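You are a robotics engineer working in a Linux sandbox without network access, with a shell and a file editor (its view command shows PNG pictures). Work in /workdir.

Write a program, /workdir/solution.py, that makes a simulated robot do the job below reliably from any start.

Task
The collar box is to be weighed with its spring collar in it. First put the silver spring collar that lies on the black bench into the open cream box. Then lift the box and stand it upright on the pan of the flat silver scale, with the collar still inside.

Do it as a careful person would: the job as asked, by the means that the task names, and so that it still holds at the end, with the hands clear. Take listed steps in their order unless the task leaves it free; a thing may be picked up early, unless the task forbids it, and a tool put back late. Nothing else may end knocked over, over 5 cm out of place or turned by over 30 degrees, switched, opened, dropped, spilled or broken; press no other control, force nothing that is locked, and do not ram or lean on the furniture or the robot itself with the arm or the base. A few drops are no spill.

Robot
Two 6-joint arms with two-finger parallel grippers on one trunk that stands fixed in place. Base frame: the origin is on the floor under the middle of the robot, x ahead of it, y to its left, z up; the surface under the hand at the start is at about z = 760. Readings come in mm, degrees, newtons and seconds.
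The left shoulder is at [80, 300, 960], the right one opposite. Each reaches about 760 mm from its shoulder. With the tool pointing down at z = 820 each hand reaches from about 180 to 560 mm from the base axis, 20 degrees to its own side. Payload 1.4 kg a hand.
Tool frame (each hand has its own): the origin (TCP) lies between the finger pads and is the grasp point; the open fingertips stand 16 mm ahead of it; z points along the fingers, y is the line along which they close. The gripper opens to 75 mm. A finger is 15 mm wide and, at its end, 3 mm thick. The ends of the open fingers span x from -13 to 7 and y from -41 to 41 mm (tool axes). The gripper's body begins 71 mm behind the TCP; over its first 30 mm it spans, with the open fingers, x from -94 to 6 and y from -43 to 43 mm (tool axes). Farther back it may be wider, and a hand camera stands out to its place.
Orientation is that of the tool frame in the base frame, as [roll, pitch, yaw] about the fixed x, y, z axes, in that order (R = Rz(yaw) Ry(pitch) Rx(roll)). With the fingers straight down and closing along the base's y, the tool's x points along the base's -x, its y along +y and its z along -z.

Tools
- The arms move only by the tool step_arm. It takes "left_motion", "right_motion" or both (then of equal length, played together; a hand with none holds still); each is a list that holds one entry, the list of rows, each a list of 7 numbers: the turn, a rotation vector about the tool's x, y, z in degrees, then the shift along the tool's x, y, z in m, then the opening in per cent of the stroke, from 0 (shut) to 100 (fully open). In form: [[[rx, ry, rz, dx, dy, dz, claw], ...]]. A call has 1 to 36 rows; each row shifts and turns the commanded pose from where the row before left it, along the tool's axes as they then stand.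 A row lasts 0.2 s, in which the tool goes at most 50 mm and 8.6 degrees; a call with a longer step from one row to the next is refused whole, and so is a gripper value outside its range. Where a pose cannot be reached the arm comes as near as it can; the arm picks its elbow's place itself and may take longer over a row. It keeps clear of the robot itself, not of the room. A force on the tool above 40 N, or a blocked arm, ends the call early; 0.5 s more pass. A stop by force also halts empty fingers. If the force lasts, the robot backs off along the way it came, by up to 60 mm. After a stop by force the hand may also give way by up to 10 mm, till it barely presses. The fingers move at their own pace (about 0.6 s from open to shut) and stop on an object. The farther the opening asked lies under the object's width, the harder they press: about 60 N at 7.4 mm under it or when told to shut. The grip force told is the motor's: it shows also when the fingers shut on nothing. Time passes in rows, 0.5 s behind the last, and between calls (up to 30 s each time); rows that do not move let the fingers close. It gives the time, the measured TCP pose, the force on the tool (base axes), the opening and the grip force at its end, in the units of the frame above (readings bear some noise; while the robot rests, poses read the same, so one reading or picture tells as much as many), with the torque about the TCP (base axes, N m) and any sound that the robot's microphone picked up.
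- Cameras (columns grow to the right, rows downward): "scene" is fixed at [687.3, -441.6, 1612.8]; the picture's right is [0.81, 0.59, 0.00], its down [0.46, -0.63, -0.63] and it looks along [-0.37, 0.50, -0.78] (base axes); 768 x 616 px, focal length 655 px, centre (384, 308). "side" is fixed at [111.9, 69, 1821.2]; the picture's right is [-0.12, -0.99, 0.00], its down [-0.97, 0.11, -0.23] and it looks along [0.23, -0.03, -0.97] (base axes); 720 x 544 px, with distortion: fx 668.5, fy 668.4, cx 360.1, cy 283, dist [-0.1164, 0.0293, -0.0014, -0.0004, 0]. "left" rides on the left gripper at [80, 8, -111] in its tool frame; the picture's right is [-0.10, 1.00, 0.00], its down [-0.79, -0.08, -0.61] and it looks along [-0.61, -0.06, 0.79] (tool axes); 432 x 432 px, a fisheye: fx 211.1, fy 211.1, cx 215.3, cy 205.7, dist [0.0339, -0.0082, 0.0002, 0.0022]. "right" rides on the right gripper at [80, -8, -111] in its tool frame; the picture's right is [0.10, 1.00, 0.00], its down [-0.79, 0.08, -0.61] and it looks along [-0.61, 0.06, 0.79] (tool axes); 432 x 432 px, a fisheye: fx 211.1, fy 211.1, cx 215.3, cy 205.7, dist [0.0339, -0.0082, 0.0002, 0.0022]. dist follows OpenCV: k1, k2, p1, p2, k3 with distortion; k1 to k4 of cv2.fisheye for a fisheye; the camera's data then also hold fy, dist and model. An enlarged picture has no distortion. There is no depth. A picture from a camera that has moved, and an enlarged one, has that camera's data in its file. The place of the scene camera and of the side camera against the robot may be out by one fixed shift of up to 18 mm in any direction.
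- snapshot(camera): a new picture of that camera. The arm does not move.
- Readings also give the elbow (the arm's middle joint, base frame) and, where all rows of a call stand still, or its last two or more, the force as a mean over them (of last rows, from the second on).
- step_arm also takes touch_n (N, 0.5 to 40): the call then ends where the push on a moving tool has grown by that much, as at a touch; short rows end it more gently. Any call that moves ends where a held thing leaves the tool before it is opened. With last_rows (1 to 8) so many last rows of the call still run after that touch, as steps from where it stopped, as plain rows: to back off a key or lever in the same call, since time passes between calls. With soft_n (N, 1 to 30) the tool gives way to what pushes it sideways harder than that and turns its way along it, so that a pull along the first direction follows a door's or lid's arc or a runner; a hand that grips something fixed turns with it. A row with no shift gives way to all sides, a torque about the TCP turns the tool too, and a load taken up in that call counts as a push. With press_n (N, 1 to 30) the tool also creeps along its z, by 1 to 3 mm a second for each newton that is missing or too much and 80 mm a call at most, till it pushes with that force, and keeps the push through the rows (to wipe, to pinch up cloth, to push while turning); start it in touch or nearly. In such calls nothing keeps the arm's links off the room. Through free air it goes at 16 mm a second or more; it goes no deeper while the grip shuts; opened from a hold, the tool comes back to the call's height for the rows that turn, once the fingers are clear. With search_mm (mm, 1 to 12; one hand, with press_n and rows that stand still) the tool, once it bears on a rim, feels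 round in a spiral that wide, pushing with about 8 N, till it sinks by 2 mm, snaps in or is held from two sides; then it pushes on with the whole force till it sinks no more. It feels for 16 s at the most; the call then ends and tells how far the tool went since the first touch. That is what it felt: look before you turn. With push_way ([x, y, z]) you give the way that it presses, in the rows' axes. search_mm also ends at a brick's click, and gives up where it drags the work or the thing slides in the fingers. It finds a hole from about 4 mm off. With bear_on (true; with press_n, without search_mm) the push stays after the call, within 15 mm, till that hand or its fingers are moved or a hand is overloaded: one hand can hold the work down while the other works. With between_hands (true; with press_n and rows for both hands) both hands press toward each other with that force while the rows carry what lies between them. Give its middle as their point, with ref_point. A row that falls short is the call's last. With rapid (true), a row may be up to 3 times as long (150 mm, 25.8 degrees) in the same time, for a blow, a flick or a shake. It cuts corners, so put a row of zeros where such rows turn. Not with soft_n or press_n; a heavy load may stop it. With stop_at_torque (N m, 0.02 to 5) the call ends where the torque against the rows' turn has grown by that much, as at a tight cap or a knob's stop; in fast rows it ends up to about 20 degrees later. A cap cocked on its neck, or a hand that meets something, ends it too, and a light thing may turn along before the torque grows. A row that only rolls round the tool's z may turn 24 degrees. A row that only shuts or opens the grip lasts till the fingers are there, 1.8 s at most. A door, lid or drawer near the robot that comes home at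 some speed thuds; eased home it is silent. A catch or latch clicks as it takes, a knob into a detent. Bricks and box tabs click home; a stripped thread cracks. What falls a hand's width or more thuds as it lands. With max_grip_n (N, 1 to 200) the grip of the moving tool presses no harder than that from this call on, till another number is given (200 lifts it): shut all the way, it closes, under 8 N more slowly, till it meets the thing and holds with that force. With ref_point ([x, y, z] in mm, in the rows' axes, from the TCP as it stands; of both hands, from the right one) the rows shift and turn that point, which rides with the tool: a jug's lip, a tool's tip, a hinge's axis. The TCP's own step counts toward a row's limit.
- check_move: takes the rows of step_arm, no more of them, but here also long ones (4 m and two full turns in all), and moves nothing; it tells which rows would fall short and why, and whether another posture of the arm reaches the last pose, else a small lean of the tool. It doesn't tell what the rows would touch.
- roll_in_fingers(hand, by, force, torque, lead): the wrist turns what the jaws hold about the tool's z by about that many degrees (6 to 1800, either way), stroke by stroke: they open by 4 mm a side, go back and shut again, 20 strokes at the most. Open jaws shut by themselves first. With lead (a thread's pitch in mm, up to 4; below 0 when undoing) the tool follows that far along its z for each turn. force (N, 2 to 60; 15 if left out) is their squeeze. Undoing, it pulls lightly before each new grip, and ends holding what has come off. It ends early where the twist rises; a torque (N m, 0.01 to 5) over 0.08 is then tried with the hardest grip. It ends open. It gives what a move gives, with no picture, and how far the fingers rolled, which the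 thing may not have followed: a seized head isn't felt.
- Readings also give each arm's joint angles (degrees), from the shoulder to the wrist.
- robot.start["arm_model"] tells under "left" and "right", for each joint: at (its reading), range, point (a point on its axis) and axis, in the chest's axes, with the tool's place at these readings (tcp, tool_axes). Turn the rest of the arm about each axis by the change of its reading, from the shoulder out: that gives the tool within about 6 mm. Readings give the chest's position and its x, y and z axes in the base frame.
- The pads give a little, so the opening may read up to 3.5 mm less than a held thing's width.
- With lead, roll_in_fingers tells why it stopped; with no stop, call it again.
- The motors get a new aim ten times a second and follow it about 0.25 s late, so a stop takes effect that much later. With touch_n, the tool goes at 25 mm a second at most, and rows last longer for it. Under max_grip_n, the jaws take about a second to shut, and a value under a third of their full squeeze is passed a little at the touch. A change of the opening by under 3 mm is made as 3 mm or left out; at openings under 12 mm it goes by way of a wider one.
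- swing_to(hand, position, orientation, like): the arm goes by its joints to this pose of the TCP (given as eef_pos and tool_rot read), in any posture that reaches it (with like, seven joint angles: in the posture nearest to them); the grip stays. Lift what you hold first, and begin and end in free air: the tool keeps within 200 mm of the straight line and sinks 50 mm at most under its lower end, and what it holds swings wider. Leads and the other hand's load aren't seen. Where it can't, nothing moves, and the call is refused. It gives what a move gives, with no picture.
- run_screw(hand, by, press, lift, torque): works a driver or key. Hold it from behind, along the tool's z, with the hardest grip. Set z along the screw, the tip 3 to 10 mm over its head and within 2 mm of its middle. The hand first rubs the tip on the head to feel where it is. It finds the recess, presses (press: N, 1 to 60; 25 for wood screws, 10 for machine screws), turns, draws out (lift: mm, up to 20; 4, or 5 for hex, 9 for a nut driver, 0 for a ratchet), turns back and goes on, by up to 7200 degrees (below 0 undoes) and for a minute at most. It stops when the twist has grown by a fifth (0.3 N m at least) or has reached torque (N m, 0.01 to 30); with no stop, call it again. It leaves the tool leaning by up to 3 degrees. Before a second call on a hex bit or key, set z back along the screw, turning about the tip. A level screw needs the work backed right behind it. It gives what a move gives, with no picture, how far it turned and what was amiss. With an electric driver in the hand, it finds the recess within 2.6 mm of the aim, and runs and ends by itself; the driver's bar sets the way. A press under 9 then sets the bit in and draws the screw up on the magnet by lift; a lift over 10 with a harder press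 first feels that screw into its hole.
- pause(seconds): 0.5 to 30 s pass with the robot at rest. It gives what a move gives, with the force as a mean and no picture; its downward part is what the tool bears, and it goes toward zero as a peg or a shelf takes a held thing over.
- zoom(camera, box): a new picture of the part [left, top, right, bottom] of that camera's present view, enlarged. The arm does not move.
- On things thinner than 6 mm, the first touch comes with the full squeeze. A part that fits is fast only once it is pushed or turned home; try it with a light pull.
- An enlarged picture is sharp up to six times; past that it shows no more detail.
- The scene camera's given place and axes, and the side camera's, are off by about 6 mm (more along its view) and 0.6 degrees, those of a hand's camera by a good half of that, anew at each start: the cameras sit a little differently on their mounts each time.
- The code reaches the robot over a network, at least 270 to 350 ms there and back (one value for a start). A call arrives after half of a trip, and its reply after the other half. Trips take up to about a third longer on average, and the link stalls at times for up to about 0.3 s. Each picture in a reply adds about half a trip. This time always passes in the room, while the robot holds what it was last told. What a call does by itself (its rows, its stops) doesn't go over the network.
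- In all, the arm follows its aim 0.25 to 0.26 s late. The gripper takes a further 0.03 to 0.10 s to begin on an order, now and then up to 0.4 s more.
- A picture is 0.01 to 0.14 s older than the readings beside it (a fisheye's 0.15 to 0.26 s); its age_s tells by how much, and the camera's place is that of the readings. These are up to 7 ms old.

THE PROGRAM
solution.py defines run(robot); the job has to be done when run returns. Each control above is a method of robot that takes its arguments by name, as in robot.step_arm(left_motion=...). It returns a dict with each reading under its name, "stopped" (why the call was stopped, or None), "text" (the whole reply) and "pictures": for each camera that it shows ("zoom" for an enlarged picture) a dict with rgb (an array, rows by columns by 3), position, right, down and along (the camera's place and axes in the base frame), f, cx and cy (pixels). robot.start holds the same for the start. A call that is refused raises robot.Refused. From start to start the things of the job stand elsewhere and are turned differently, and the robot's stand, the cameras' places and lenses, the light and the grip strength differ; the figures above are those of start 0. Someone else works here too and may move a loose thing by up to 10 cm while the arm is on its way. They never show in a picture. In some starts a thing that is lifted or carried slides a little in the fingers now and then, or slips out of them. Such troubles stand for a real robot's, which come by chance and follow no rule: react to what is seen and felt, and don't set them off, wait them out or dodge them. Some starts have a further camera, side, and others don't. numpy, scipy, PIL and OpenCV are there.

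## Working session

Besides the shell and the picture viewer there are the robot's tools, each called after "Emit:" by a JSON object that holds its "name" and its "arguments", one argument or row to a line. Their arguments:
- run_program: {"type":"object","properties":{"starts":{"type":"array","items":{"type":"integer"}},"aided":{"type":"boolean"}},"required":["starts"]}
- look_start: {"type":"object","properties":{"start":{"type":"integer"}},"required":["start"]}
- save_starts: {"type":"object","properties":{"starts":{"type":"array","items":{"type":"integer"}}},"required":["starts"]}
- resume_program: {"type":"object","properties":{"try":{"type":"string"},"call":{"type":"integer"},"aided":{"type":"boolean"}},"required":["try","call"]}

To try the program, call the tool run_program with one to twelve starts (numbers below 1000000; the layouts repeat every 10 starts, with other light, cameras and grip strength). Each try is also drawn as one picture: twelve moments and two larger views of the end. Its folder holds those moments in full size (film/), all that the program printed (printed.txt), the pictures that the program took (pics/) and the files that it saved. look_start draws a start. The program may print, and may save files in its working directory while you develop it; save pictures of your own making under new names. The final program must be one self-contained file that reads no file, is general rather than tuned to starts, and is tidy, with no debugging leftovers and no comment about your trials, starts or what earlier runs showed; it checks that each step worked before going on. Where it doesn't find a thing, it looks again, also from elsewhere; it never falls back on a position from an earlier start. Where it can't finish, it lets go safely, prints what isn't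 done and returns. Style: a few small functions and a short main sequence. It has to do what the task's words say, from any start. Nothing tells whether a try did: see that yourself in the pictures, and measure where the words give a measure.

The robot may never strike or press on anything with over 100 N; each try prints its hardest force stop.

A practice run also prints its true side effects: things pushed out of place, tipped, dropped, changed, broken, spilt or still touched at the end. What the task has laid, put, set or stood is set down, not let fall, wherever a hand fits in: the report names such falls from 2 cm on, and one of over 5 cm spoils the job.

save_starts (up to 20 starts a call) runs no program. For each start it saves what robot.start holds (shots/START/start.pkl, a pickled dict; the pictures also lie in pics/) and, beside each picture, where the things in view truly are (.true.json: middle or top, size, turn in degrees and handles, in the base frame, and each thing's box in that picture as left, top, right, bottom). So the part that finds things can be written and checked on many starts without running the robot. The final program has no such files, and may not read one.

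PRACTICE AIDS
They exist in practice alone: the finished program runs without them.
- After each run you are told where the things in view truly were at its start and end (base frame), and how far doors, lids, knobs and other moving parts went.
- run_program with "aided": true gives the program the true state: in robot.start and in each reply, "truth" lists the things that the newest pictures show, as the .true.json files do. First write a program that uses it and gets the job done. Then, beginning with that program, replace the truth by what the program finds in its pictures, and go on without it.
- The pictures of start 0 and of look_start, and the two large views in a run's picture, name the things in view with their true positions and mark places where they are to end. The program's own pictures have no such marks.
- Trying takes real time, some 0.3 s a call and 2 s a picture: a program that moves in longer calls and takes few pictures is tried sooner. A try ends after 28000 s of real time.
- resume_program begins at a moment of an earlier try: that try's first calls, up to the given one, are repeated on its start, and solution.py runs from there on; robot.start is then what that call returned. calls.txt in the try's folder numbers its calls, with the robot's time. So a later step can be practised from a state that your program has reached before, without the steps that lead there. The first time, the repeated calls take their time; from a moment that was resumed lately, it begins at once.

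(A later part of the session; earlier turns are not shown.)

```bash
cd /workdir; sed -n 1,420p dev.py
```

```text
"""Put the spring collar into the box, then stand the box on the scale.

Lengths are in mm, angles in degrees, poses are 4x4 matrices. The scene camera sets the frame.
A hand finds its true pose in that frame by matching the bench's speckles in its own picture.
"""
import itertools

import cv2
import numpy as np
from numpy.linalg import inv, norm
from scipy.optimize import least_squares
from scipy.spatial.transform import Rotation

BENCH = 760.0
WORK_AREA = np.array([[220, -620], [820, 620]])
BOX_HEIGHT, BOX_FLOOR, WALL_SLOPE = 177.0, 3.0, 0.065
BOX_RIM, BOX_MOUTH, BOX_FOOT, BOX_LATCHES = (135, 97.5, 35), (125.3, 88, 27), (115.5, 78.5, 22), (155, 45, 5)
SCALE_TOP, SCALE_HEIGHT = (109, 84, 17), 18.0
PAN_MIDDLE, TARE_BUTTON = (18, 0, SCALE_HEIGHT), (-86, -55, SCALE_HEIGHT)
RING_RADIUS = 27.5
SHOULDER = {"left": np.array([60.0, 300, 960]), "right": np.array([60.0, -300, 960])}
WRIST = (-43.6, 0, -166.4)
STROKE = 75.0
UP = np.array([0.0, 0, 1])


class GiveUp(Exception):
    """The job cannot be finished."""


# ---------------------------------------------------------------- geometry

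def frame(x=0, y=0, z=0, yaw=0, pitch=0, roll=0):
    """A pose, or a stack of poses where the arguments are arrays."""
    values = np.stack(np.broadcast_arrays(x, y, z, roll, pitch, yaw), -1).astype(float)
    pose = np.zeros(values.shape[:-1] + (4, 4))
    turn = Rotation.from_euler("xyz", values[..., 3:].reshape(-1, 3), degrees=True)
    pose[..., :3, :3] = turn.as_matrix().reshape(values.shape[:-1] + (3, 3))
    pose[..., :3, 3], pose[..., 3, 3] = values[..., :3], 1
    return pose


def tool(x=0, y=0, z=0, yaw=0, lean=0, roll=0):
    """A tool pose with the fingers down; lean points them forward, roll to the left."""
    return frame(x, y, z, yaw, -lean, roll) @ frame(pitch=180)


def apply(pose, points):
    return np.asarray(points) @ np.swapaxes(pose[..., :3, :3], -1, -2) + pose[..., None, :3, 3]


def raised(pose, mm):
    return frame(z=mm) @ pose


def nudged(pose, x, y, z, yaw=0, pitch=0, roll=0):
    """The pose shifted along, and turned in place about, the base axes."""
    place = frame(*pose[:3, 3])
    return place @ frame(x, y, z, yaw, pitch, roll) @ inv(place) @ pose


def wrap(angle):
    return (angle + 180) % 360 - 180


def heading(vector):
    return np.degrees(np.arctan2(vector[..., 1], vector[..., 0]))


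def tilt(pose):
    return np.degrees(np.arccos(np.clip(pose[..., 2, 2], -1, 1)))


def apart(a, b):
    """Distance and angle between two poses."""
    turn = Rotation.from_matrix(a[:3, :3].T @ b[:3, :3])
    return norm(a[:3, 3] - b[:3, 3]), np.degrees(turn.magnitude())


def outside(points, half_x, half_y, radius):
    """Signed distance from a rounded rectangle, seen from above."""
    a, b = abs(points[..., 0]) - half_x + radius, abs(points[..., 1]) - half_y + radius
    return np.hypot(a.clip(0), b.clip(0)) + np.minimum(np.maximum(a, b), 0) - radius


def search(score, middle, spread, count=500, rounds=8):
    """Maximise score(*values) by drawing samples ever closer round the best ones."""
    random = np.random.default_rng(0)
    samples = np.vstack([middle, middle + random.normal(size=(2 * count, len(middle))) * spread])
    for _ in range(rounds):
        scores = score(*samples.T)
        best = samples[np.argsort(-scores)[:count // 10]]
        scatter = 1.5 * np.cov(best.T) + 1e-4 * np.eye(len(middle))
        samples = np.vstack([best, random.multivariate_normal(best.mean(0), scatter, count)])
    return best[0], scores.max()


# ---------------------------------------------------------------- what the things look like

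def outline(half_x, half_y, radius, z, step, at=(0, 0)):
    """Short pieces of edge (pairs of points) round a rounded rectangle."""
    turn = np.radians(np.r_[0:90:9j, 90:180:9j, 180:270:9j, 270:360:9j, 0])
    corner = np.repeat([[1, 1], [-1, 1], [-1, -1], [1, -1], [1, 1]], [9, 9, 9, 9, 1], 0)
    line = corner * [half_x - radius, half_y - radius] + radius * np.c_[np.cos(turn), np.sin(turn)] + at
    run = np.r_[0, np.cumsum(norm(np.diff(line, axis=0), axis=1))]
    s = np.arange(0, run[-1] - 1, step)[:, None] + [0, 1]
    return np.stack([np.interp(s, run, line[:, 0]), np.interp(s, run, line[:, 1]), z + 0 * s], -1)


def strokes(corners, count):
    """Short pieces of edge along the straight lines from corner to corner."""
    start, run = np.array(corners[:-1])[:, None, None], np.diff(corners, axis=0)[:, None, None]
    share = (np.arange(count)[:, None, None] + np.array([[0.5], [0.6]])) / count
    return (start + share * run).reshape(-1, 2, 3)


FINGER = np.vstack([strokes([(-6, 37.5, 15), (-42, 37.5, -37)], 14),
                    strokes([(7, 39.4, 16), (7, 44, -13), (7, 60, -50.5), (7, 60, -62), (7, 48, -62)], 8)])
HANDLE = np.vstack([strokes([(29, -14, 19), (91, -45, 19)], 15), strokes([(56, -27.5, 3), (91, -45, 3)], 9)])
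EDGES = {
    "fingers": np.vstack([FINGER, FINGER * [1, -1, 1]]),
    "box": np.vstack([outline(*BOX_RIM, 175, 12), outline(*BOX_MOUTH, 175, 12), outline(*BOX_FOOT, 3, 16)]),
    "scale": np.vstack([outline(*SCALE_TOP, 17, 8), outline(12, 30, 1, 17, 7, (-86, 0)),
                        outline(9, 9, 9, 17, 7, TARE_BUTTON[:2])]),
    "collar": np.vstack([*(outline(RING_RADIUS, RING_RADIUS, RING_RADIUS, z, 7) for z in (3, 11, 19)),
                         HANDLE, HANDLE * [1, -1, -1] + [0, 0, 22]]),
}
GOOD_MATCH = 0.45
COLLAR_BALLS = np.array([(*piece[0], 3) for piece in EDGES["collar"][::3]]
                        + [(91, y, z, 4) for y in (-45, 45) for z in (4, 18)])


def hand_balls(opening):
    """The hand as balls (x, y, z, radius) in the tool frame; the first eight are the fingers."""
    half = opening / 2
    finger = [(3, half, 12, 4), (-9, half, 12, 4), (2, half + 8, -20, 6), (-38, half + 8, -22, 6)]
    slide = [(x, half + 22, -55, 6) for x in (3, -45, -87)] + [(x, 37, -70, 6) for x in (2, -43, -87)]
    body = [(-44, 0, z, 30) for z in (-105, -130, -155, -180)] + [(-75, 0, -102, 20)]
    camera = [(87, 0, -115, 20), (55, 0, -120, 12), (20, 0, -122, 12)]
    return np.array([(x, side * y, z, r) for x, y, z, r in finger + slide for side in (-1, 1)] + body + camera)


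# ---------------------------------------------------------------- pictures

def project(picture, points):
    offset = points - picture["position"]
    x, y, z = (offset @ picture[axis] for axis in ("right", "down", "along"))
    if picture.get("model") == "fisheye":
        radius = np.hypot(x, y) + 1e-9
        angle = np.arctan2(radius, z)
        gain = angle * np.polyval([*picture["dist"][::-1], 1], angle * angle) / radius
    else:
        gain = 1 / np.maximum(z, 1e-3)
    return np.stack([picture["cx"] + picture["f"] * gain * x, picture["cy"] + picture["f"] * gain * y], -1)


def moved(picture, motion):
    """The picture with its camera's pose corrected by a rigid motion."""
    axes = {axis: motion[:3, :3] @ picture[axis] for axis in ("right", "down", "along")}
    return {**picture, **axes, "position": apply(motion, [picture["position"]])[0]}


def prepared(picture):
    """The picture with a grey copy and a mask of its usable pixels."""
    grey = np.sqrt(picture["rgb"].astype(np.float32).mean(2))
    return {**picture, "grey": grey, "clear": np.pad(np.ones(np.subtract(grey.shape, 4), np.float32), 2)}


def mask_hand(picture, pose, opening):
    """Mask out of a hand's picture the hand itself and the lens's dark rim."""
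    clear = picture["clear"]
    rows, columns = np.indices(clear.shape)
    clear[np.hypot(rows - len(clear) / 2, columns - len(clear) / 2) > 0.565 * len(clear)] = 0
    near, far = opening / 2 - 3, opening / 2 + 32
    finger = np.array([(9, near, 20), (9, near + 9, 20), (-15, near, 20), (-92, near, -48), (9, near, -60), (9, far, -48)])
    body = np.array([(x, y, z) for y in (-48, 48) for x, z in ((-92, -55), (9, -50), (-10, -150))])
    for part in (finger, finger * [1, -1, 1], body):
        cv2.fillConvexPoly(clear, cv2.convexHull(project(picture, apply(pose, part)).astype(np.int32)), 0)


def mask_balls(picture, balls):
    radii = picture["f"] * (balls[:, 3] + 8) / norm(balls[:, :3] - picture["position"], axis=1)
    for centre, radius in zip(project(picture, balls[:, :3]), radii):
        cv2.circle(picture["clear"], centre.astype(int), int(radius), 0, -1)


def without_box(picture, box):
    """The picture with the box masked out, patch by patch of its floor and walls."""
    rim = outline(*np.add(BOX_RIM, 5), 0, 15)[:, 0]
    sizes, heights = np.r_[0, 0.4, np.linspace(0.85, 1.03, 8)], np.r_[0, 0, np.linspace(0, BOX_HEIGHT + 2, 8)]
    rings = apply(box, rim * sizes[:, None, None] + heights[:, None, None] * UP)
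    onward = np.roll(rings, 1, 1)
    patches = np.stack([rings[:-1], rings[1:], onward[1:], onward[:-1]], 2).reshape(-1, 4, 3)
    ahead = ((patches - picture["position"]) @ picture["along"]).min(1) > 0
    clear = picture["clear"].copy()
    for patch in project(picture, patches[ahead]):
        cv2.fillConvexPoly(clear, patch.astype(np.int32), 0)
    return {**picture, "clear": clear}


def within_box(picture, box):
    """The picture with all but the box's inside masked out."""
    mouth = project(picture, apply(box, outline(*BOX_MOUTH, BOX_HEIGHT, 10)[:, 0])).astype(np.int32)
    return {**picture, "clear": picture["clear"] * cv2.fillPoly(np.zeros_like(picture["clear"]), [mouth], 1)}


def sample(image, pixels):
    return cv2.remap(image, pixels.astype(np.float32), None, cv2.INTER_LINEAR)


def level_grid(area, mm, z):
    x, y = np.meshgrid(np.arange(area[0][0], area[1][0], mm), np.arange(area[0][1], area[1][1], mm))
    return np.dstack([x, y, z + 0 * x]).astype(float)


def from_above(picture, grid):
    """The picture laid out on a level grid, and where on it the view is clear."""
    pixels, ray = project(picture, grid), picture["position"] - grid
    clear = (sample(picture["clear"], pixels) > 0.99) & (norm(ray, axis=-1) < 3 * ray[..., 2])
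    return sample(picture["grey"], pixels), clear


def edge_field(grey, width=1):
    """Edge directions as doubled-angle vectors, of length near 1 on a clean edge."""
    grey = cv2.GaussianBlur(grey, (0, 0), 0.6)
    gx, gy = cv2.Sobel(grey, -1, 1, 0) / 8, cv2.Sobel(grey, -1, 0, 1) / 8
    parts = cv2.GaussianBlur(np.dstack([gx * gx - gy * gy, 2 * gx * gy, gx * gx + gy * gy]), (0, 0), 0.9)
    return parts[..., :2] / (cv2.dilate(parts[..., 2], np.ones((width, width)))[..., None] + 0.02)


def across(direction):
    """The doubled-angle vector of an edge that runs in this direction."""
    dx, dy = direction[..., 0], direction[..., 1]
    return np.stack([dy * dy - dx * dx, -2 * dx * dy], -1) / (dx * dx + dy * dy + 1e-12)[..., None]


def sweep(picture, name, area, z, facing=0, count=1):
    """The best few level poses of a thing within an area; facing decides between turns that look alike."""
    edges, mm = EDGES[name], {"box": 4, "scale": 3, "collar": 2.5}[name]
    pad = int(norm(edges[..., :2], axis=-1).max() / mm) + 2
    fields = {}
    for height in set(edges[:, 0, 2]):
        grid = level_grid(area + mm * np.array([[-pad], [pad]]), mm, z + height)
        grey, clear = from_above(picture, grid)
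        fields[height] = edge_field(grey) * clear[..., None]
    half_turn = 90 if name == "box" else 180
    yaws, scores = facing + np.arange(-half_turn, half_turn, 120 / pad), []
    for yaw in yaws:
        pieces = apply(frame(yaw=yaw), edges) / mm
        score = 0.06 * len(edges) * np.cos(np.radians(yaw - facing)) * (name == "scale")
        for height, field in fields.items():
            layer = pieces[edges[:, 0, 2] == height]
            template = np.zeros((2 * pad + 1, 2 * pad + 1, 2), np.float32)
            cells = np.round(layer[:, 0]).astype(int) + pad
            np.add.at(template, (cells[:, 1], cells[:, 0]), across(layer[:, 1] - layer[:, 0]))
            score = score + cv2.matchTemplate(field, template, cv2.TM_CCORR)
        scores.append(score)
    best, turn, poses = np.max(scores, 0), np.argmax(scores, 0), []
    for _ in range(count):
        row, column = np.unravel_index(best.argmax(), best.shape)
        poses.append(frame(*grid[row + pad, column + pad, :2], z, yaws[turn[row, column]]))
        cv2.circle(best, (int(column), int(row)), int(35 / mm), -1, -1)
    return poses


def in_view(picture, name, pose):
    """The share of a thing's edges that lies in the usable part of a picture."""
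    return sample(picture["clear"], project(picture, apply(pose, EDGES[name]))).mean()


def fit(picture, name, pose, doubt):
    """Refine a thing's pose on its edges; doubt is in x, y, z, yaw, pitch and roll.

    Gives the pose and its match: the share of its edges that the picture confirms, with hidden ones counting less.
    """
    edges, values = EDGES[name], np.zeros(6)
    pivot = frame(*edges.mean((0, 1)))
    broad, sharp = (edge_field(picture["grey"], width) * picture["clear"][..., None] for width in (1, 5))

    def posed(*values):
        return pose @ pivot @ frame(*(v * d for v, d in zip(values, doubt))) @ inv(pivot)

    def match(field, poses):
        pixels = project(picture, apply(poses, edges.reshape(-1, 3)))
        return (sample(field, pixels[:, ::2]) * across(pixels[:, 1::2] - pixels[:, ::2])).sum(-1).mean(-1)

    for field, blur, spread in ((broad, 3, 1), (sharp, 0.8, 0.25)):
        field = cv2.GaussianBlur(field, (0, 0), blur)
        values, _ = search(lambda *v: match(field, posed(*v)) - 0.002 * np.square(v).sum(0), values, spread)
    found = posed(*values)
    DBG.fit(name, [picture], edges, project, apply, pose, found, match(broad, found[None])[0] / (0.4 + 0.6 * in_view(picture, name, found)), doubt, in_view(picture, name, found)) #DBG
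    return found, match(broad, found[None])[0] / (0.4 + 0.6 * in_view(picture, name, found))


def speckles(picture, grid):
    """The bench's fine pattern on a level grid, blank where something bright is in the way."""
    grey, clear = from_above(picture, grid)
    ground = cv2.morphologyEx(grey, cv2.MORPH_OPEN, np.ones((7, 7)))
    clear &= cv2.dilate(ground, np.ones((7, 7))) < 1.35 * np.percentile(ground[clear] if clear.any() else ground, 35)
    return (cv2.GaussianBlur(grey, (0, 0), 1) - cv2.GaussianBlur(grey, (0, 0), 4)) * clear, clear


def speckle_pairs(picture, reference, grid, reach, half=15):
    """Bench points as a picture places them, and where the reference shows the same speckles."""
    (seen, clear), (known, _) = speckles(picture, grid), speckles(reference, grid)
    edge, pairs = half + reach, []
    for row, column in itertools.product(range(edge, len(grid) - edge, 12), range(edge, grid.shape[1] - edge, 12)):
        patch = np.s_[row - half:row + half + 1, column - half:column + half + 1]
        if clear[patch].mean() < 0.8:
            continue
        window = known[row - edge:row + edge + 1, column - edge:column + edge + 1]
        match = cv2.matchTemplate(window, seen[patch], cv2.TM_CCOEFF_NORMED)
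        _, peak, _, (j, i) = cv2.minMaxLoc(match)
        if peak > 0.45 and 0 < min(i, j) and max(i, j) < 2 * reach:
            fine = [(a - c) / (2 * (a - 2 * b + c) - 1e-9) for a, b, c in (match[i, j - 1:j + 2], match[i - 1:i + 2, j])]
            there = grid[row + i - reach, column + j - reach] + np.r_[fine, 0] * (grid[1, 1] - grid[0, 0])
            pairs.append((grid[row, column], there))
    return np.array(pairs).reshape(-1, 2, 3)


def register(picture, reference, doubt):
    """The motion that lays a hand's picture onto the scene's bench; none if too few speckles agree.

    doubt is how many mm the camera's place may be off.
    """
    middle = (picture["position"] + 130 * picture["along"])[:2]
    grid = level_grid([middle - 320, middle + 320], 1.5, BENCH)
    eye, values = frame(*picture["position"]), np.zeros(6)

    def motion(values):
        return eye @ frame(*values) @ inv(eye)

    def misfit(values):
        errors = project(moved(picture, motion(values)), points) - pixels
        return np.r_[errors.ravel(), values * [2, 2, 2, 10, 10, 10] / doubt]

    for reach, slack, needed in ((10 + doubt, 4, 12), (6, 2, 12), (4, 1.5, 40)):
        guess = moved(picture, motion(values))
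        pairs = speckle_pairs(guess, reference, grid, reach)
        flat = pairs[..., :2].astype(np.float32)
        if len(pairs) >= needed:
            pairs = pairs[np.flatnonzero(cv2.findHomography(flat[:, 0], flat[:, 1], cv2.RANSAC, slack)[1])]
        if len(pairs) < needed:
            DBG.log('register: few', reach, len(flat), len(pairs)) #DBG
            return np.eye(4)
        pixels, points = project(guess, pairs[:, 0]), pairs[:, 1]
        values = least_squares(misfit, values, loss="soft_l1").x
    DBG.log('register', np.round(values, 1), len(flat), len(pairs)) #DBG
    return motion(values)


# ---------------------------------------------------------------- reach and room

def wrist_frame(hand, pose):
    """The frame at the wrist that follows the tool but for its last turn; x points away from the arm."""
    place, along = apply(pose, [WRIST])[..., 0, :], pose[..., :3, 2]
    outward = np.cross(along, np.cross(UP, place - SHOULDER[hand]))
    outward /= norm(outward, axis=-1, keepdims=True)
    wrist = pose.copy()
    wrist[..., :3, :] = np.stack([outward, np.cross(along, outward), along, place], -1)
    return wrist


def posture(hand, pose):
    """For a pose as read: the slack to the arm's limits in mm, the last joint's angle, balls round the arm."""
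    upper_arm, forearm, link = 264, 252, 74
    wrist = wrist_frame(hand, pose)
    offset = wrist[..., :3, 3] - SHOULDER[hand]
    radial = offset * [1, 1, 0] / norm(offset[..., :2], axis=-1, keepdims=True)
    ahead, down = (pose[..., :3, 2] * radial).sum(-1), pose[..., 2, 2]
    pitch = np.arctan2(down, ahead)
    out, high = (offset * radial).sum(-1) - 20 - link * np.cos(pitch), offset[..., 2] - link * np.sin(pitch)
    span = np.hypot(out, high)
    cosine = (span ** 2 + forearm ** 2 - upper_arm ** 2) / (2 * span * forearm)
    slope = np.arctan2(high, out) - np.arccos(cosine.clip(-1, 1))
    bend, sway = np.degrees(slope - pitch) - 13.8, np.degrees(np.arccos(np.hypot(ahead, down).clip(0, 1)))
    twist = wrap(heading((inv(wrist) @ pose)[..., :3, 0]) + 180)
    slack = np.min([511 - span, span - 130, 3 * (87 - abs(bend)), 3 * (117 - abs(twist)), 3 * (80 - sway)], 0)
    joint = SHOULDER[hand] + (out + 20)[..., None] * radial + high[..., None] * UP
    elbow, crook = (joint - length * (np.cos(angle)[..., None] * radial + np.sin(angle)[..., None] * UP)
                    for length, angle in ((forearm, slope), (245, slope - 0.2)))
    fore = joint[..., None, :] + np.array([[0], [0.2], [0.45], [0.7], [0.95]]) * (crook - joint)[..., None, :]
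    upper = SHOULDER[hand] + np.linspace([0], [1], 5) * (elbow - SHOULDER[hand])[..., None, :]
    centres = np.concatenate([apply(wrist, [(40, 0, 0), (75, 0, 0)]), fore, upper], -2)
    return slack, twist, with_radii(centres, [36, 40, 48, 40, 40, 40, 45, 45, 40, 40, 40, 48])


def with_radii(centres, radii):
    return np.concatenate([centres, np.broadcast_to(radii, centres.shape[:-1])[..., None]], -1)


def placed(pose, balls):
    return with_radii(apply(pose, balls[..., :3]), balls[..., 3])


def corner_gap(aside, above):
    """Signed distance from a right-angled edge, given the distances from its two faces."""
    return np.hypot(aside.clip(0), above.clip(0)) + np.minimum(np.maximum(aside, above), 0)


def box_gap(box, balls, hollow=False):
    """The least distance of balls from the box, taken as solid unless told that it is hollow."""
    points = apply(inv(box), balls[..., :3])
    above = points[..., 2] - BOX_HEIGHT
    gap = corner_gap(np.minimum(outside(points, *BOX_RIM), outside(points, *BOX_LATCHES)), above)
    if hollow:
        gap = np.maximum(gap, corner_gap(WALL_SLOPE * above.clip(max=0) - outside(points, *BOX_MOUTH), above))
    return (gap - balls[..., 3]).min(-1)


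def steps(poses, mm=25, degrees=5):
    """The poses with others put between them, so that no step is longer than given."""
    result = [poses[0]]
    for a, b in zip(poses, poses[1:]):
        distance, angle = apart(a, b)
        turn = Rotation.from_matrix(a[:3, :3].T @ b[:3, :3]).as_rotvec()
        for share in np.linspace(0, 1, 1 + int(np.ceil(max(distance / mm, angle / degrees))))[1:]:
            pose = a + share * (b - a)
            pose[:3, :3] = a[:3, :3] @ Rotation.from_rotvec(share * turn).as_matrix()
            result.append(pose)
```

```bash
cd /workdir; sed -n 420,780p dev.py
```

```text
            result.append(pose)
    return np.array(result)


def leaned_into_reach(hand, pose, slack=0):
    """A pose as read, with the fingers pointed outward just as far as the arm needs to get there."""
    radial = frame(*pose[:3, 3], heading(pose[:3, 3] - SHOULDER[hand]))
    choices = radial @ frame(pitch=-np.arange(60)) @ inv(radial) @ pose
    return choices[posture(hand, choices)[0].clip(max=slack).argmax()]


# ---------------------------------------------------------------- the robot

class Arm:
    """One arm, moved and read in true poses."""

    def __init__(self, cell, hand):
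        self.cell, self.hand = cell, hand
        self.shift, self.skew, self.mount = np.eye(4), np.eye(4), np.eye(4)
        self.aim, self.opening = self.read(), STROKE
        self.collar, self.taken_at = None, None

    def reading(self, name):
        return self.cell.readings[f"{self.hand}_{name}"]

    def read(self):
        return frame(*self.reading("eef_pos"), *self.reading("tool_rot")[::-1])

    def as_true(self, read):
        wrist = wrist_frame(self.hand, read)
        return self.shift @ wrist @ self.skew @ inv(wrist) @ read

    def as_read(self, pose):
        pose = inv(self.shift) @ pose
        wrist = wrist_frame(self.hand, pose)
        return wrist @ inv(self.skew) @ inv(wrist) @ pose

    def pose(self):
        return self.as_true(self.read())

    def slack(self, pose):
        return posture(self.hand, self.as_read(pose))[0]

    def reachable(self, pose):
        return self.as_true(leaned_into_reach(self.hand, self.as_read(pose), 12))

    def balls(self, pose, opening, collar=None):
        """Balls round the hand, the arm and the collar, if its pose in the tool frame is given."""
        parts = [placed(pose, hand_balls(opening)), placed(self.shift, posture(self.hand, self.as_read(pose))[2])]
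        return np.concatenate(parts + ([] if collar is None else [placed(pose @ collar, COLLAR_BALLS)]), -2)

    def send(self, aims):
        """Command these poses, one a row; tells whether the arm followed them to the end."""
        for first in range(0, len(aims), 36):
            chunk = aims[first:first + 36]
            changes = inv([self.aim, *chunk[:-1]]) @ chunk
            turns = Rotation.from_matrix(changes[:, :3, :3]).as_rotvec(degrees=True)
            rows = np.c_[turns, changes[:, :3, 3] / 1000, [100 * self.opening / STROKE] * len(chunk)]
            reply = self.cell.ask("step_arm", **{f"{self.hand}_motion": [rows.tolist()]})
            DBG.log(' ', self.hand, len(chunk), DBG.p(self.pose(), 1), 'F', np.round(self.reading('force')), 'w', self.reading('width'), self.reading('gripper_force'), self.cell.readings['stopped'] or '', [l[:150] for l in self.cell.readings['text'].split('\n') if 'reach' in l or 'sound' in l or 'heard' in l] or '') #DBG
            self.aim = chunk[-1]
            distance, angle = apart(self.aim, self.read())
            fell_short = "out of reach" in reply["text"] and (distance > 35 or angle > 12)
            if reply["stopped"] or fell_short:
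                DBG.log('NOTE lost', round(distance), round(angle)) #DBG
                self.aim = self.read()
                return False
        return True

    def move(self, goals, mm=25, unload=False):
        """Go through the goals. The command keeps its lead over the soft joints, unless told to unload."""
        read = self.read()
        lead = frame(*self.aim[:3, 3]) @ inv(frame(*read[:3, 3]))
        turn = inv(read) @ inv(lead) @ self.aim
        aims = [lead @ goal @ turn for goal in steps([read, *map(self.as_read, goals)], mm)[1:]]
        if unload:
            aims[-1:] = [self.as_read(goals[-1])]
        return self.send(steps([self.aim, *(leaned_into_reach(self.hand, aim) for aim in aims)], 1.3 * mm, 8)[1:])

    def settle(self, goals, mm=25, within=2.5):
        """Go through the goals, then correct what is left of the way to the last."""
        DBG.log('to', DBG.p(goals[-1], 1)) #DBG
        free = self.move(goals, mm)
        for _ in range(2):
            if free and apart(self.pose(), goals[-1])[0] > within:
                free = self.move(goals[-1:], mm)
        return free

    def travel(self, goal, within=4):
        """Go to a goal in free air, as high as it takes to clear the box."""
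        start, goal, box = self.pose(), self.reachable(goal), self.cell.things.get("box")
        twists = [posture(self.hand, self.as_read(pose))[1] for pose in (start, goal)]
        lowest = max(start[2, 3], goal[2, 3], BENCH + 80)
        for top in np.arange(lowest, max(lowest + 1, BENCH + 330), 20):
            corners = [raised(pose, top - pose[2, 3]) for pose in (start, goal)]
            if abs(twists[0] - twists[1]) > 150:
                middle = (corners[0][:3, 3] + corners[1][:3, 3]) / 2
                corners.insert(1, tool(*middle, heading(middle - SHOULDER[self.hand])))
            route = np.array([self.reachable(pose) for pose in steps([start, *corners, goal])])
            gaps = [np.inf] if box is None else box_gap(box, self.balls(route, self.opening, self.collar))
            if min(gaps) >= min(35, gaps[0] - 3, gaps[-1] - 3):
                break
        return self.settle([*route[1:-1], goal], within=within)

    def park(self):
        side = np.sign(SHOULDER[self.hand][1])
        home = self.reachable(tool(290, side * 360, BENCH + 270, side * 15))
        if apart(self.pose(), home)[0] > 40:
            self.travel(home, within=30)

    def grip(self, opening):
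        """Open or shut the fingers; gives the width that they reach."""
        self.opening = opening
        if opening:
            self.collar, self.taken_at = None, None
        self.send([self.aim] * 3)
        return self.reading("width")

    def holds(self):
        """Whether something is still between the fingers, given a moment to shut on it again."""
        if self.taken_at is not None and self.reading("gripper_force") < 10:
            self.grip(0)
        if self.reading("width") < 2:
            self.collar, self.taken_at = None, None
        return self.taken_at is not None

    def calibrated(self, picture, read, width, doubt):
        """This hand's picture with its true camera pose; learns the readings' error from the bench."""
        picture, error = moved(prepared(picture), read @ self.mount @ inv(read)), self.as_true(read) @ inv(read)
        mask_hand(picture, read, width)
        error = register(moved(picture, error), self.cell.reference, doubt) @ error
        wrist = wrist_frame(self.hand, read)
        self.shift = frame(*(error @ wrist - wrist)[:3, 3])
        self.skew = inv(wrist) @ inv(self.shift) @ error @ wrist
        return moved(picture, error)

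    def look(self):
        picture = self.cell.ask("snapshot", camera=self.hand)["pictures"][self.hand]
        return self.calibrated(picture, self.read(), self.reading("width"), 6)


class Cell:
    """The robot with its arms, the scene camera and the poses of the things as last seen."""

    def __init__(self, robot):
        self.robot, self.readings, self.things = robot, robot.start, {}
        DBG.rig = type('R', (), {'now': property(lambda s: self.readings)})() #DBG
        self.scene_error, self.reference = np.eye(4), None
        self.arms = [Arm(self, hand) for hand in ("right", "left")]

    def ask(self, control, **arguments):
        """Call one of the robot's controls and keep the readings that it gives."""
        reply = getattr(self.robot, control)(**arguments)
        DBG.truth(reply) if control != 'step_arm' else 0 #DBG
        DBG.log('KEYS', control, sorted(reply)) if control not in DBG.recs and not DBG.recs.append(control) else 0 #DBG
        self.readings = {**self.readings, **reply}
        return reply

    def scene(self, near=None, radius=0):
        """A new picture of the scene camera, enlarged round a pose if one is given."""
        if near is None:
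            picture = self.ask("snapshot", camera="scene")["pictures"]["scene"]
        else:
            size = np.array(self.reference["grey"].shape[::-1])
            half = np.minimum(radius * self.reference["f"] / norm(near[:3, 3] - self.reference["position"]), size / 2)
            middle = project(self.reference, near[:3, 3] + 40 * UP).clip(half, size - half)
            part = [int(pixel) for pixel in (*(middle - half), *(middle + half))]
            picture = self.ask("zoom", camera="scene", box=part)["pictures"]["zoom"]
        picture = moved(prepared(picture), self.scene_error)
        for arm in self.arms:
            mask_balls(picture, arm.balls(arm.pose(), arm.opening))
        return picture

    def park(self, but=None):
        for arm in self.arms:
            if arm is not but:
                arm.park()


# ---------------------------------------------------------------- finding the things

DOUBT = {"box": (6, 6, 8, 2, 3, 3), "scale": (4, 4, 2, 2, 0, 0), "collar": (4, 4, 1.5, 4, 0, 0)}


def round_about(pose, mm=130):
    return pose[:2, 3] + np.array([[-mm], [mm]])


def stayed(pose, expected):
    distance, angle = apart(pose, expected)
    return distance < 20 and angle < 10


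def calibrate(cell):
    """Park the arms; set the scene camera by the box's size, the hands' cameras by the fingers and the bench."""
    first = [(cell.robot.start["pictures"][arm.hand], arm.read(), arm.reading("width")) for arm in cell.arms]
    cell.park()
    cell.reference = cell.scene()
    guess, = sweep(cell.reference, "box", WORK_AREA, BENCH)
    box, match = fit(cell.scene(guess, 260), "box", guess, (8, 8, 15, 2, 0, 0))
    if match > GOOD_MATCH:
        cell.scene_error = frame(z=BENCH - box[2, 3])
        cell.reference = moved(cell.reference, cell.scene_error)
    for arm, (picture, read, width) in zip(cell.arms, first):
        arm.mount = inv(fit(prepared(picture), "fingers", read, (3, 2.5, 4, 0, 0, 0))[0]) @ read
        arm.calibrated(picture, read, width, 22)


def unblocked(cell, picture, name):
    return picture if name == "box" or "box" not in cell.things else without_box(picture, cell.things["box"])


def spot(cell, picture, name, area, least=GOOD_MATCH, enlarge=False):
    """Look for a thing within an area of a picture; keeps its pose and tells whether it was there."""
    facing, fits = cell.things.get(name, np.eye(4))[:3, 0], []
    for guess in sweep(unblocked(cell, picture, name), name, area, BENCH, heading(facing), 3):
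        view = cell.scene(guess, 220) if enlarge else picture
        fits.append(fit(unblocked(cell, view, name), name, guess, DOUBT[name]))
        if fits[-1][1] > GOOD_MATCH + 0.2:
            break
    pose, match = max(fits, key=lambda found: found[1] + 0.05 * found[0][:3, 0] @ facing)
    if match > least:
        cell.things[name] = pose
    return match > least


def follow(cell, picture, name):
    """Correct a thing's pose if a picture clearly shows it elsewhere. Gives 1 for seen, 0 for hidden, -1 for gone."""
    known, view = cell.things[name], unblocked(cell, picture, name)
    pose, match = fit(view, name, known, DOUBT[name])
    share = in_view(view, name, pose)
    agreement = match * (0.4 + 0.6 * share) / max(share, 0.01)
    verdict = 0 if share < 0.12 else 1 if agreement > 0.55 else -1
    if match > GOOD_MATCH and apart(pose, known)[0] > 6:
        cell.things[name] = pose
    least = max(match + 0.15, 0.35 if verdict < 0 else GOOD_MATCH)
    if (verdict < 1 or agreement < 0.75) and spot(cell, picture, name, round_about(known), least):
        DBG.log('NOTE followed', name, DBG.p(inv(known) @ cell.things[name])) #DBG
        return 1
    DBG.log('NOTE gone' if verdict < 0 else 'follow', name, verdict, '%.2f' % agreement) #DBG
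    return verdict


def find(cell, name):
    """Look for a thing with the scene camera, then with the hands from several places."""
    cell.park()
    if spot(cell, cell.scene(), name, WORK_AREA, enlarge=True):
        return
    for arm in cell.arms[::1 if name == "collar" else -1]:
        side = np.sign(SHOULDER[arm.hand][1])
        for x, y in ((400, 300), (520, 300), (420, 120), (400, 430)):
            view, box = arm.reachable(tool(x, side * y, BENCH + 150)), cell.things.get("box")
            if box is None or box_gap(box, arm.balls(view, arm.opening, arm.collar)) < 40:
                view = raised(view, 110)
            arm.travel(view, within=30)
            if spot(cell, arm.look(), name, WORK_AREA, GOOD_MATCH + 0.1):
                return arm.park()
        arm.park()
    raise GiveUp(f"the {name} was not found")


def box_stayed(cell, picture):
    """Check the box with the scene camera and in a hand's picture; tells whether it stands as expected."""
    expected = cell.things["box"]
    if follow(cell, cell.scene(expected, 300), "box") + follow(cell, picture, "box") < 0:
        find(cell, "box")
        return False
    pose, match = fit(picture, "box", cell.things["box"], (5, 5, 4, 1.5, 1, 1))
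    if match > GOOD_MATCH:
        cell.things["box"] = pose
    return stayed(cell.things["box"], expected)


def collar_in_box(cell, first):
    """Look into the box for the collar, with one hand and, failing that, with the other."""
    for arm in sorted(cell.arms, key=lambda arm: arm is not first):
        box = cell.things["box"]
        view = frame(*box[:3, 3], heading(box[:3, 3] - SHOULDER[arm.hand])) @ tool(-30, 0, BOX_HEIGHT + 70)
        if arm.slack(arm.reachable(view)) < 0:
            continue
        arm.travel(view, within=30)
        picture = arm.look()
        box, _ = fit(picture, "box", box, DOUBT["box"])
        guess, = sweep(within_box(picture, box), "collar", round_about(box, 110), box[2, 3] + BOX_FLOOR)
        _, match = fit(within_box(picture, box), "collar", guess, (4, 4, 4, 4, 6, 6))
        DBG.log('NOTE in box %.2f' % match) #DBG
        arm.park()
        if match > GOOD_MATCH:
            return True
    return False


def crowding(cell, name, pose):
    """By how many mm a thing at this pose would be nearer to the others than is handy."""
    things = {**cell.things, name: pose}
    wishes = [("box", BOX_RIM, "scale", 15), ("box", BOX_RIM, "collar", 70), ("scale", SCALE_TOP, "collar", 50)]
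    return sum((wanted - outside(apply(inv(things[a]) @ things[b], EDGES[b][::3, 0]), *shape).min(-1)).clip(0)
               for a, shape, b, wanted in wishes if name in (a, b) and a in things and b in things)


def free_place(cell, name, y, yaw):
    """A pose on the bench, near y and in easy reach, at which a thing is clear of the others."""
    if "scale" not in cell.things:
        find(cell, "scale")
    ahead, aside = np.mgrid[0:150:10, -250:251:10].reshape(2, -1)
    nearest = min(apply(pose, EDGES[thing][:, 0])[:, 0].min() for thing, pose in cell.things.items())
    places = frame(max(470, nearest + 50) + ahead, y + aside, BENCH, yaw)
    return places[np.argmin(np.hypot(2 * ahead, aside) + 20 * crowding(cell, name, places))]


# ---------------------------------------------------------------- the collar

RING_WIDTH, RELEASE, LEAST_ROOM = 60, 70, -4


def collar_grip(turn, lean, roll):
    """The tool's pose in the collar's frame: astride the ring, with the fingertips just over the bench."""
    tip = frame(np.clip(lean / 4 - 3, -12, 6), 0, 16)
    return frame(yaw=turn) @ tool(0, 0, 3.5, 0, lean, roll) @ inv(tip)


def resting(box, held, x, y, yaw, lean, roll):
    """A tool pose in the box, as low as the held collar and the fingertips allow."""
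    pose = tool(x, y, 0, yaw, lean, roll)
    balls = np.concatenate([placed(pose @ held, COLLAR_BALLS), placed(pose, hand_balls(RELEASE)[:8])], -2)
    return box @ raised(pose, BOX_FLOOR - (balls[..., 2] - balls[..., 3]).min(-1))


def room(arm, box, pose, opening, held=None):
    """The mm that a pose has to spare: to the box, to the bench and to the arm's limits."""
    balls = arm.balls(pose, opening, held)
    body = balls[..., 8:len(hand_balls(0)), :]
    return np.min([box_gap(box, balls, hollow=held is not None), (body[..., 2] - body[..., 3]).min(-1) - BENCH,
                   arm.slack(pose) + 8], 0)


def drop_score(arm, box, held, *values):
    """How roomy a way of laying the collar on the box's floor is, less for one that lays it askew."""
    pose = resting(box, held, *values)
    askew = apply(inv(box) @ pose @ held, [(14, 0, 11)])[..., 0, 2] - 11 - BOX_FLOOR
    return np.minimum(room(arm, box, pose, RELEASE, held), np.minimum(25, 32 - 2 * askew)) - 0.2 * askew


def box_ends(arm, box):
    """The turns of the tool in the box's frame that lay the hand lengthwise in it."""
    toward = heading(box[:3, 3] - SHOULDER[arm.hand]) - heading(box[:3, 0])
    return [end for end in (0, 180) if abs(wrap(end - toward)) < 118]


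def plan_pick(cell, for_box=True):
    """The room to spare, and the arm and grip with which the collar is best picked up and, if asked, laid in."""
    collar, box, plans = cell.things["collar"], cell.things["box"], []
    for arm, flip in itertools.product(cell.arms, (0, 180)):
        def score(turn, lean, roll, *drop):
            grip = collar_grip(flip + turn, lean, roll)
            margins = [room(arm, box, collar @ grip, STROKE), 55 - 2 * abs(turn), 30 - 4 * abs(roll), 85 - 1.5 * abs(lean - 10)]
            if for_box:
                margins.append(drop_score(arm, box, inv(grip), *drop))
            return np.min(margins, 0) - 0.03 * abs(lean - 15)

        for end in box_ends(arm, box) if norm(collar[:2, 3] - SHOULDER[arm.hand][:2]) < 800 else ():
```

```bash
cd /workdir; sed -n 780,1100p dev.py
```

```text
        for end in box_ends(arm, box) if norm(collar[:2, 3] - SHOULDER[arm.hand][:2]) < 800 else ():
            values, margin = search(score, [0, 25, 0, 0, 0, end, 25, 0], [12, 15, 3, 35, 15, 10, 18, 10], 600, 14)
            plans.append((margin, arm, collar_grip(flip + values[0], *values[1:3])))
            DBG.log('pick plan', arm.hand, flip, end, round(margin, 1), np.round(values)) #DBG
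    if not plans:
        raise GiveUp("the collar is out of reach")
    return max(plans, key=lambda plan: plan[0])


def plan_drop(arm, box):
    """The room to spare, and the tool's way (in the box's frame) from over the box to where the collar lies in it."""
    values, margin = max((search(lambda *v: drop_score(arm, box, arm.collar, *v),
                                 [0, 0, end, 25, 0], [35, 15, 10, 18, 10], 500, 10) for end in box_ends(arm, box)),
                         key=lambda found: found[1])
    way = [resting(box, arm.collar, *values)]
    while box_gap(box, arm.balls(way[-1], RELEASE, arm.collar)) < 30 and len(way) < 14:
        def score(x, y, *turn):
            pose = nudged(way[-1], x, y, 25, *turn)
            effort = 0.004 * (x * x + y * y) + 0.01 * np.square(turn).sum(0)
            return room(arm, box, pose, RELEASE, arm.collar).clip(max=30) - effort

        x, y, *turn = search(score, np.zeros(5), [6, 6, 3, 4, 4], 200, 5)[0]
        way.append(nudged(way[-1], x, y, 25, *turn))
    DBG.log('drop plan', round(margin, 1), np.round(values), np.round(room(arm, box, np.array(way), RELEASE, arm.collar))) #DBG
    return margin, inv(box) @ np.array(way[::-1])


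def approach_collar(cell, arm, grip):
    """Bring the hand over the collar and look; tells whether it and the box are still as expected."""
    collar, box, arm.opening = cell.things["collar"], cell.things["box"], STROKE
    cell.park(but=arm)
    if not arm.travel(raised(collar @ grip @ frame(z=-50), 40)):
        return False
    follow(cell, cell.scene(box, 300), "box")
    seen = spot(cell, arm.look(), "collar", round_about(collar))
    return seen and stayed(cell.things["collar"], collar) and stayed(cell.things["box"], box)


def pick_collar(cell, arm, grip):
    """Go down astride the ring, shut and lift; tells whether the collar is in the hand."""
    goal = cell.things["collar"] @ grip
    free = all(arm.settle([raised(goal, mm)], 10, 2) for mm in (32, 22)) and arm.move([goal], 6) and arm.move([goal])
    if free and arm.pose()[2, 3] < goal[2, 3] + 8 and abs(arm.grip(0) - RING_WIDTH) < 9:
        arm.collar, arm.taken_at = inv(grip), goal
    else:
        arm.grip(STROKE)
    arm.move([arm.reachable(raised(goal, 70))], 12)
    return arm.holds()


def collar_stayed(arm, picture):
    """See how the collar sits in the hand; tells whether that is as expected."""
    expected = arm.pose() @ arm.collar
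    seen, match = fit(picture, "collar", expected, (4, 1.5, 4, 4, 10, 2))
    DBG.log('NOTE held', DBG.p(inv(expected) @ seen), '%.2f' % match) #DBG
    if match > GOOD_MATCH:
        arm.collar = inv(arm.pose()) @ seen
    return stayed(arm.pose() @ arm.collar, expected)


def lower_collar(arm, way):
    """Take the collar down into the box, open if it has got to the floor, and draw the hand out."""
    for part, within in zip(np.array_split(way, 3), (3, 3, 2)):
        if not (arm.settle(part, 12, within) and arm.holds()):
            break
    DBG.truth(arm.cell.robot.snapshot(camera='scene')) #DBG
    if arm.holds() and arm.pose()[2, 3] < way[-1][2, 3] + 15:
        arm.grip(RELEASE)
    arm.move([pose for pose in way[::-1] if pose[2, 3] > arm.pose()[2, 3] + 10] or way[:1], 12)


def deliver_collar(cell, arm):
    """Carry the collar to the box and lay it in, or put it back if that cannot be done. The hand ends empty."""
    collar_stayed(arm, arm.look())
    for _ in range(5):
        if not arm.holds():
            return
        margin, way = plan_drop(arm, cell.things["box"])
        if margin < LEAST_ROOM:
            break
        if arm.travel(cell.things["box"] @ way[0]):
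            picture = arm.look()
            if arm.holds() and all([collar_stayed(arm, picture), box_stayed(cell, picture)]):
                lower_collar(arm, cell.things["box"] @ way)
    if arm.holds():
        put_down(arm, arm.taken_at)


def bring_collar_nearer(cell):
    """Lay the collar where the hand has more freedom to take it; tells whether that was worth a try."""
    collar = cell.things["collar"]
    margin, arm, grip = plan_pick(cell, for_box=False)
    place = free_place(cell, "collar", 0.85 * SHOULDER[arm.hand][1], heading(collar[:3, 0]))
    if min(margin, room(arm, cell.things["box"], place @ grip, STROKE)) < 0 or apart(place, collar)[0] < 50:
        return False
    if approach_collar(cell, arm, grip) and pick_collar(cell, arm, grip):
        put_down(arm, place @ grip)
    return True


def put_collar_in_box(cell):
    for attempt in range(10):
        find(cell, "box")
        find(cell, "collar")
        margin, arm, grip = plan_pick(cell)
        if margin < 8 - attempt and (bring_box_nearer(cell) or bring_collar_nearer(cell)):
            continue
        if margin < LEAST_ROOM:
            raise GiveUp("the hand has no room to take the collar into the box")
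        if approach_collar(cell, arm, grip) and pick_collar(cell, arm, grip):
            deliver_collar(cell, arm)
            if collar_in_box(cell, arm):
                del cell.things["collar"]
                return
    raise GiveUp("the collar could not be put into the box")


# ---------------------------------------------------------------- the box

CARRY_HEIGHT, GRIP_DEPTH, BOX_OPENING = 40, 28, 50


def box_grip(wall, flip, along, lean):
    """The tool's pose in the box's frame when it pinches a long wall."""
    return frame(yaw=wall) @ frame(along, 91, BOX_HEIGHT - GRIP_DEPTH, roll=-5) @ tool(yaw=flip, lean=lean)


def aloft(box):
    """The box's pose, level and at the height at which it is carried."""
    return frame(*box[:2, 3], BENCH + CARRY_HEIGHT, heading(box[:3, 0]))


def plan_carry(cell, base, cost, stretch):
    """The slack in reach, and the best arm, grip and goal (in the frame of base) for moving the box.

    cost judges the goals; the first grasp may lie out of easy reach by stretch mm.
    """
    start, yaw, plans = aloft(cell.things["box"]), heading((inv(base) @ cell.things["box"])[:3, 0]), []
    for arm, wall, flip in itertools.product(cell.arms, (0, 180), (0, 180)):
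        def slack(along, lean, x, y, turn):
            grip, goal = box_grip(wall, flip, along, lean), base @ frame(x, y, CARRY_HEIGHT, yaw + turn)
            halfway = nudged(start, *(goal[..., :3, 3] - start[:3, 3]).T / 2, turn / 2)
            camera = box_gap(np.eye(4), placed(grip, hand_balls(40)[8:]))
            return np.min([arm.slack(start @ grip) + stretch, arm.slack(halfway @ grip) + stretch / 2,
                           arm.slack(goal @ grip), 3 * camera - 10], 0)

        def score(along, lean, x, y, turn):
            strain = arm.slack(start @ box_grip(wall, flip, along, lean)).clip(max=15)
            return (2 * slack(along, lean, x, y, turn).clip(max=18) + 0.3 * strain - 0.006 * along ** 2
                    - 0.03 * abs(lean - 20) - 0.05 * abs(turn) - cost(frame(x, y, 0, yaw + turn)))

        values, merit = search(score, [0, 20, 15, 0, 0], [25, 20, 25, 25, 50], 500, 12)
        DBG.log('carry plan', arm.hand, wall, flip, round(merit), round(float(slack(*values))), np.round(values)) if merit > -150 else 0 #DBG
        goal = frame(*values[2:4], 0, yaw + values[4])
        plans.append((merit, slack(*values), arm, box_grip(wall, flip, *values[:2]), goal))
    return max(plans, key=lambda plan: plan[0])[1:]


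def let_go(arm, opening):
    arm.grip(opening)
    arm.move([arm.reachable(raised(arm.pose(), mm)) for mm in (GRIP_DEPTH + 25, GRIP_DEPTH + 60)], 12)


def button_gap(box):
    """The mm between the tare button and the foot of a box whose pose is given in the scale's frame."""
    return outside(apply(inv(box), [TARE_BUTTON])[..., 0, :], *BOX_FOOT) - 9


def next_stop(cell, arm, grip, stop, place):
    """The carried box's pose one leg nearer to a place: round the tare button, as far as the arm reaches."""
    scale = cell.things["scale"]
    stops = scale @ frame(x=np.arange(0, 80, 4)) @ inv(scale) @ steps([stop, aloft(place)], 75, 30)[1]
    slack, gaps = arm.slack(stops @ grip), button_gap(inv(scale) @ stops).clip(max=15)
    return stops[np.where(slack >= min(12, slack[0]), gaps, -np.inf).argmax()]


def watch_box(cell, arm, grip):
    """See where the carried box hangs; gives the picture and the grip as it is now."""
    expected = arm.pose() @ inv(grip)
    picture = cell.scene(expected, 330)
    seen, match = fit(picture, "box", expected, (5, 5, 7, 2, 3, 3))
    cell.things["box"] = seen if match > GOOD_MATCH else expected
    return picture, inv(cell.things["box"]) @ arm.pose()


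def lower_box(cell, arm, grip):
    """Lower the box straight down onto whatever is under it."""
    pose = arm.pose()
    over_scale = outside(apply(inv(cell.things["scale"]), [pose[:3, 3]])[0], *SCALE_TOP) < 15
    arm.move([raised(pose, BENCH + over_scale * SCALE_HEIGHT + grip[2, 3] - pose[2, 3])], 5, unload=True)


def carry_box(cell, arm, planned, destination):
    """Carry the box to destination(picture), or back if that gives None. With a poor hold it is set down early."""
    origin, grip, lost = cell.things["box"], planned, False
    stops = [aloft(origin)]
    for _ in range(14):
        free = arm.settle([stop @ grip for stop in stops[-2:]], 10, within=6)
        if not arm.holds():
            return
        picture, grip = watch_box(cell, arm, grip)
        DBG.log('grip', DBG.p(grip, 1)) #DBG
        place = None if lost else destination(picture)
        if place is None:
            place, lost = origin, True
        if stayed(stops[-1], aloft(place)):
            if arm.settle([raised(place, 10) @ grip], 8, within=3):
                arm.move([raised(place, -3) @ grip], 5, unload=True)
                return
            break
        firm = grip[2, 3] < BOX_HEIGHT - 7 and tilt(grip @ inv(planned)) < 10
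        clear_below = button_gap(inv(cell.things["scale"]) @ cell.things["box"]) > 5
        if clear_below and not (free and firm and arm.slack(aloft(place) @ grip) > -15):
            DBG.log('NOTE early', free, DBG.p(grip, 1), round(tilt(grip @ inv(planned)))) #DBG
            break
        stops.append(next_stop(cell, arm, grip, stops[-1], place))
    lower_box(cell, arm, grip)


def move_box(cell, arm, grip, destination):
    """Pinch the box's wall, carry it if it is in the hand, and let go."""
    cell.park(but=arm)
    arm.opening = BOX_OPENING
    if not (arm.travel(raised(cell.things["box"] @ grip, GRIP_DEPTH + 50)) and box_stayed(cell, arm.look())):
        return
    goal = cell.things["box"] @ grip
    if arm.settle([arm.reachable(raised(goal, mm)) for mm in (GRIP_DEPTH + 25, 0)], 12) and 4 < arm.grip(0) < 20:
        arm.taken_at = arm.pose()
        carry_box(cell, arm, grip, destination)
    let_go(arm, BOX_OPENING)


def bring_box_nearer(cell):
    """Stand the box where both arms reach it well; tells whether that was worth a try."""
    def cost(goal):
        askew = abs(wrap(2 * heading(goal[..., :3, 0]))) / 2
        inward = (-goal[..., 0, 3]).clip(0)
        return 0.15 * norm(goal[..., :2, 3], axis=-1) + 0.3 * askew + 3 * inward + 3 * crowding(cell, "box", place @ goal)

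    place = free_place(cell, "box", 0, 10)
    slack, arm, grip, goal = plan_carry(cell, place, cost, 90)
    distance, angle = apart(place @ goal, cell.things["box"])
    if slack < -10 or crowding(cell, "box", place @ goal) > 15 or (distance < 35 and angle < 20):
        return False
    move_box(cell, arm, grip, lambda picture: place @ goal)
    return True


def off_pan(box):
    """How badly a box pose in the scale's frame misses the pan's middle or crowds the tare button."""
    return 0.02 * np.square(box[..., :2, 3] - PAN_MIDDLE[:2]).sum(-1) + 3 * (20 - button_gap(box)).clip(0)


def box_on_scale(cell):
    box = inv(cell.things["scale"]) @ cell.things["box"]
    DBG.log('on scale?', DBG.p(box), 'button', round(button_gap(box))) #DBG
    centred = norm(box[:2, 3] - PAN_MIDDLE[:2]) < 40
    return centred and tilt(box) < 3.5 and box[2, 3] > SCALE_HEIGHT / 2 and button_gap(box) > 0


def stand_box_on_scale(cell):
    def destination(picture):
        if follow(cell, picture, "scale") + follow(cell, arm.look(), "scale") >= 0:
            return cell.things["scale"] @ raised(on_pan, SCALE_HEIGHT)
        return None

    for _ in range(12):
        find(cell, "box")
        if "scale" not in cell.things or follow(cell, cell.scene(cell.things["scale"], 300), "scale") < 0:
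            find(cell, "scale")
        if box_on_scale(cell):
            return
        slack, arm, grip, on_pan = plan_carry(cell, cell.things["scale"], off_pan, 25)
        if slack < 8 and bring_box_nearer(cell):
            continue
        if slack < -15:
            raise GiveUp("no arm can carry the box to the scale")
        move_box(cell, arm, grip, destination)
    raise GiveUp("the box could not be stood on the scale")


# ---------------------------------------------------------------- the job

def put_down(arm, pose):
    """Bring what the hand holds to this pose of the hand and let go of it."""
    arm.travel(raised(pose, CARRY_HEIGHT))
    arm.look()
    arm.settle([pose], 8)
    let_go(arm, BOX_OPENING if arm.collar is None else STROKE)


def clear_away(cell):
    for arm in cell.arms:
        if arm.holds():
            put_down(arm, arm.taken_at)
    cell.park()


def run(robot):
    cell = Cell(robot)
    left_to_do = ["putting the collar into the box", "standing the box on the scale"]
    try:
        calibrate(cell)
        put_collar_in_box(cell)
        left_to_do.pop(0)
        stand_box_on_scale(cell)
    except (GiveUp, robot.Refused) as trouble:
        print(f"Not done: {' and '.join(left_to_do)} ({trouble})")
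        clear_away(cell)
    DBG.log('end') #DBG
```

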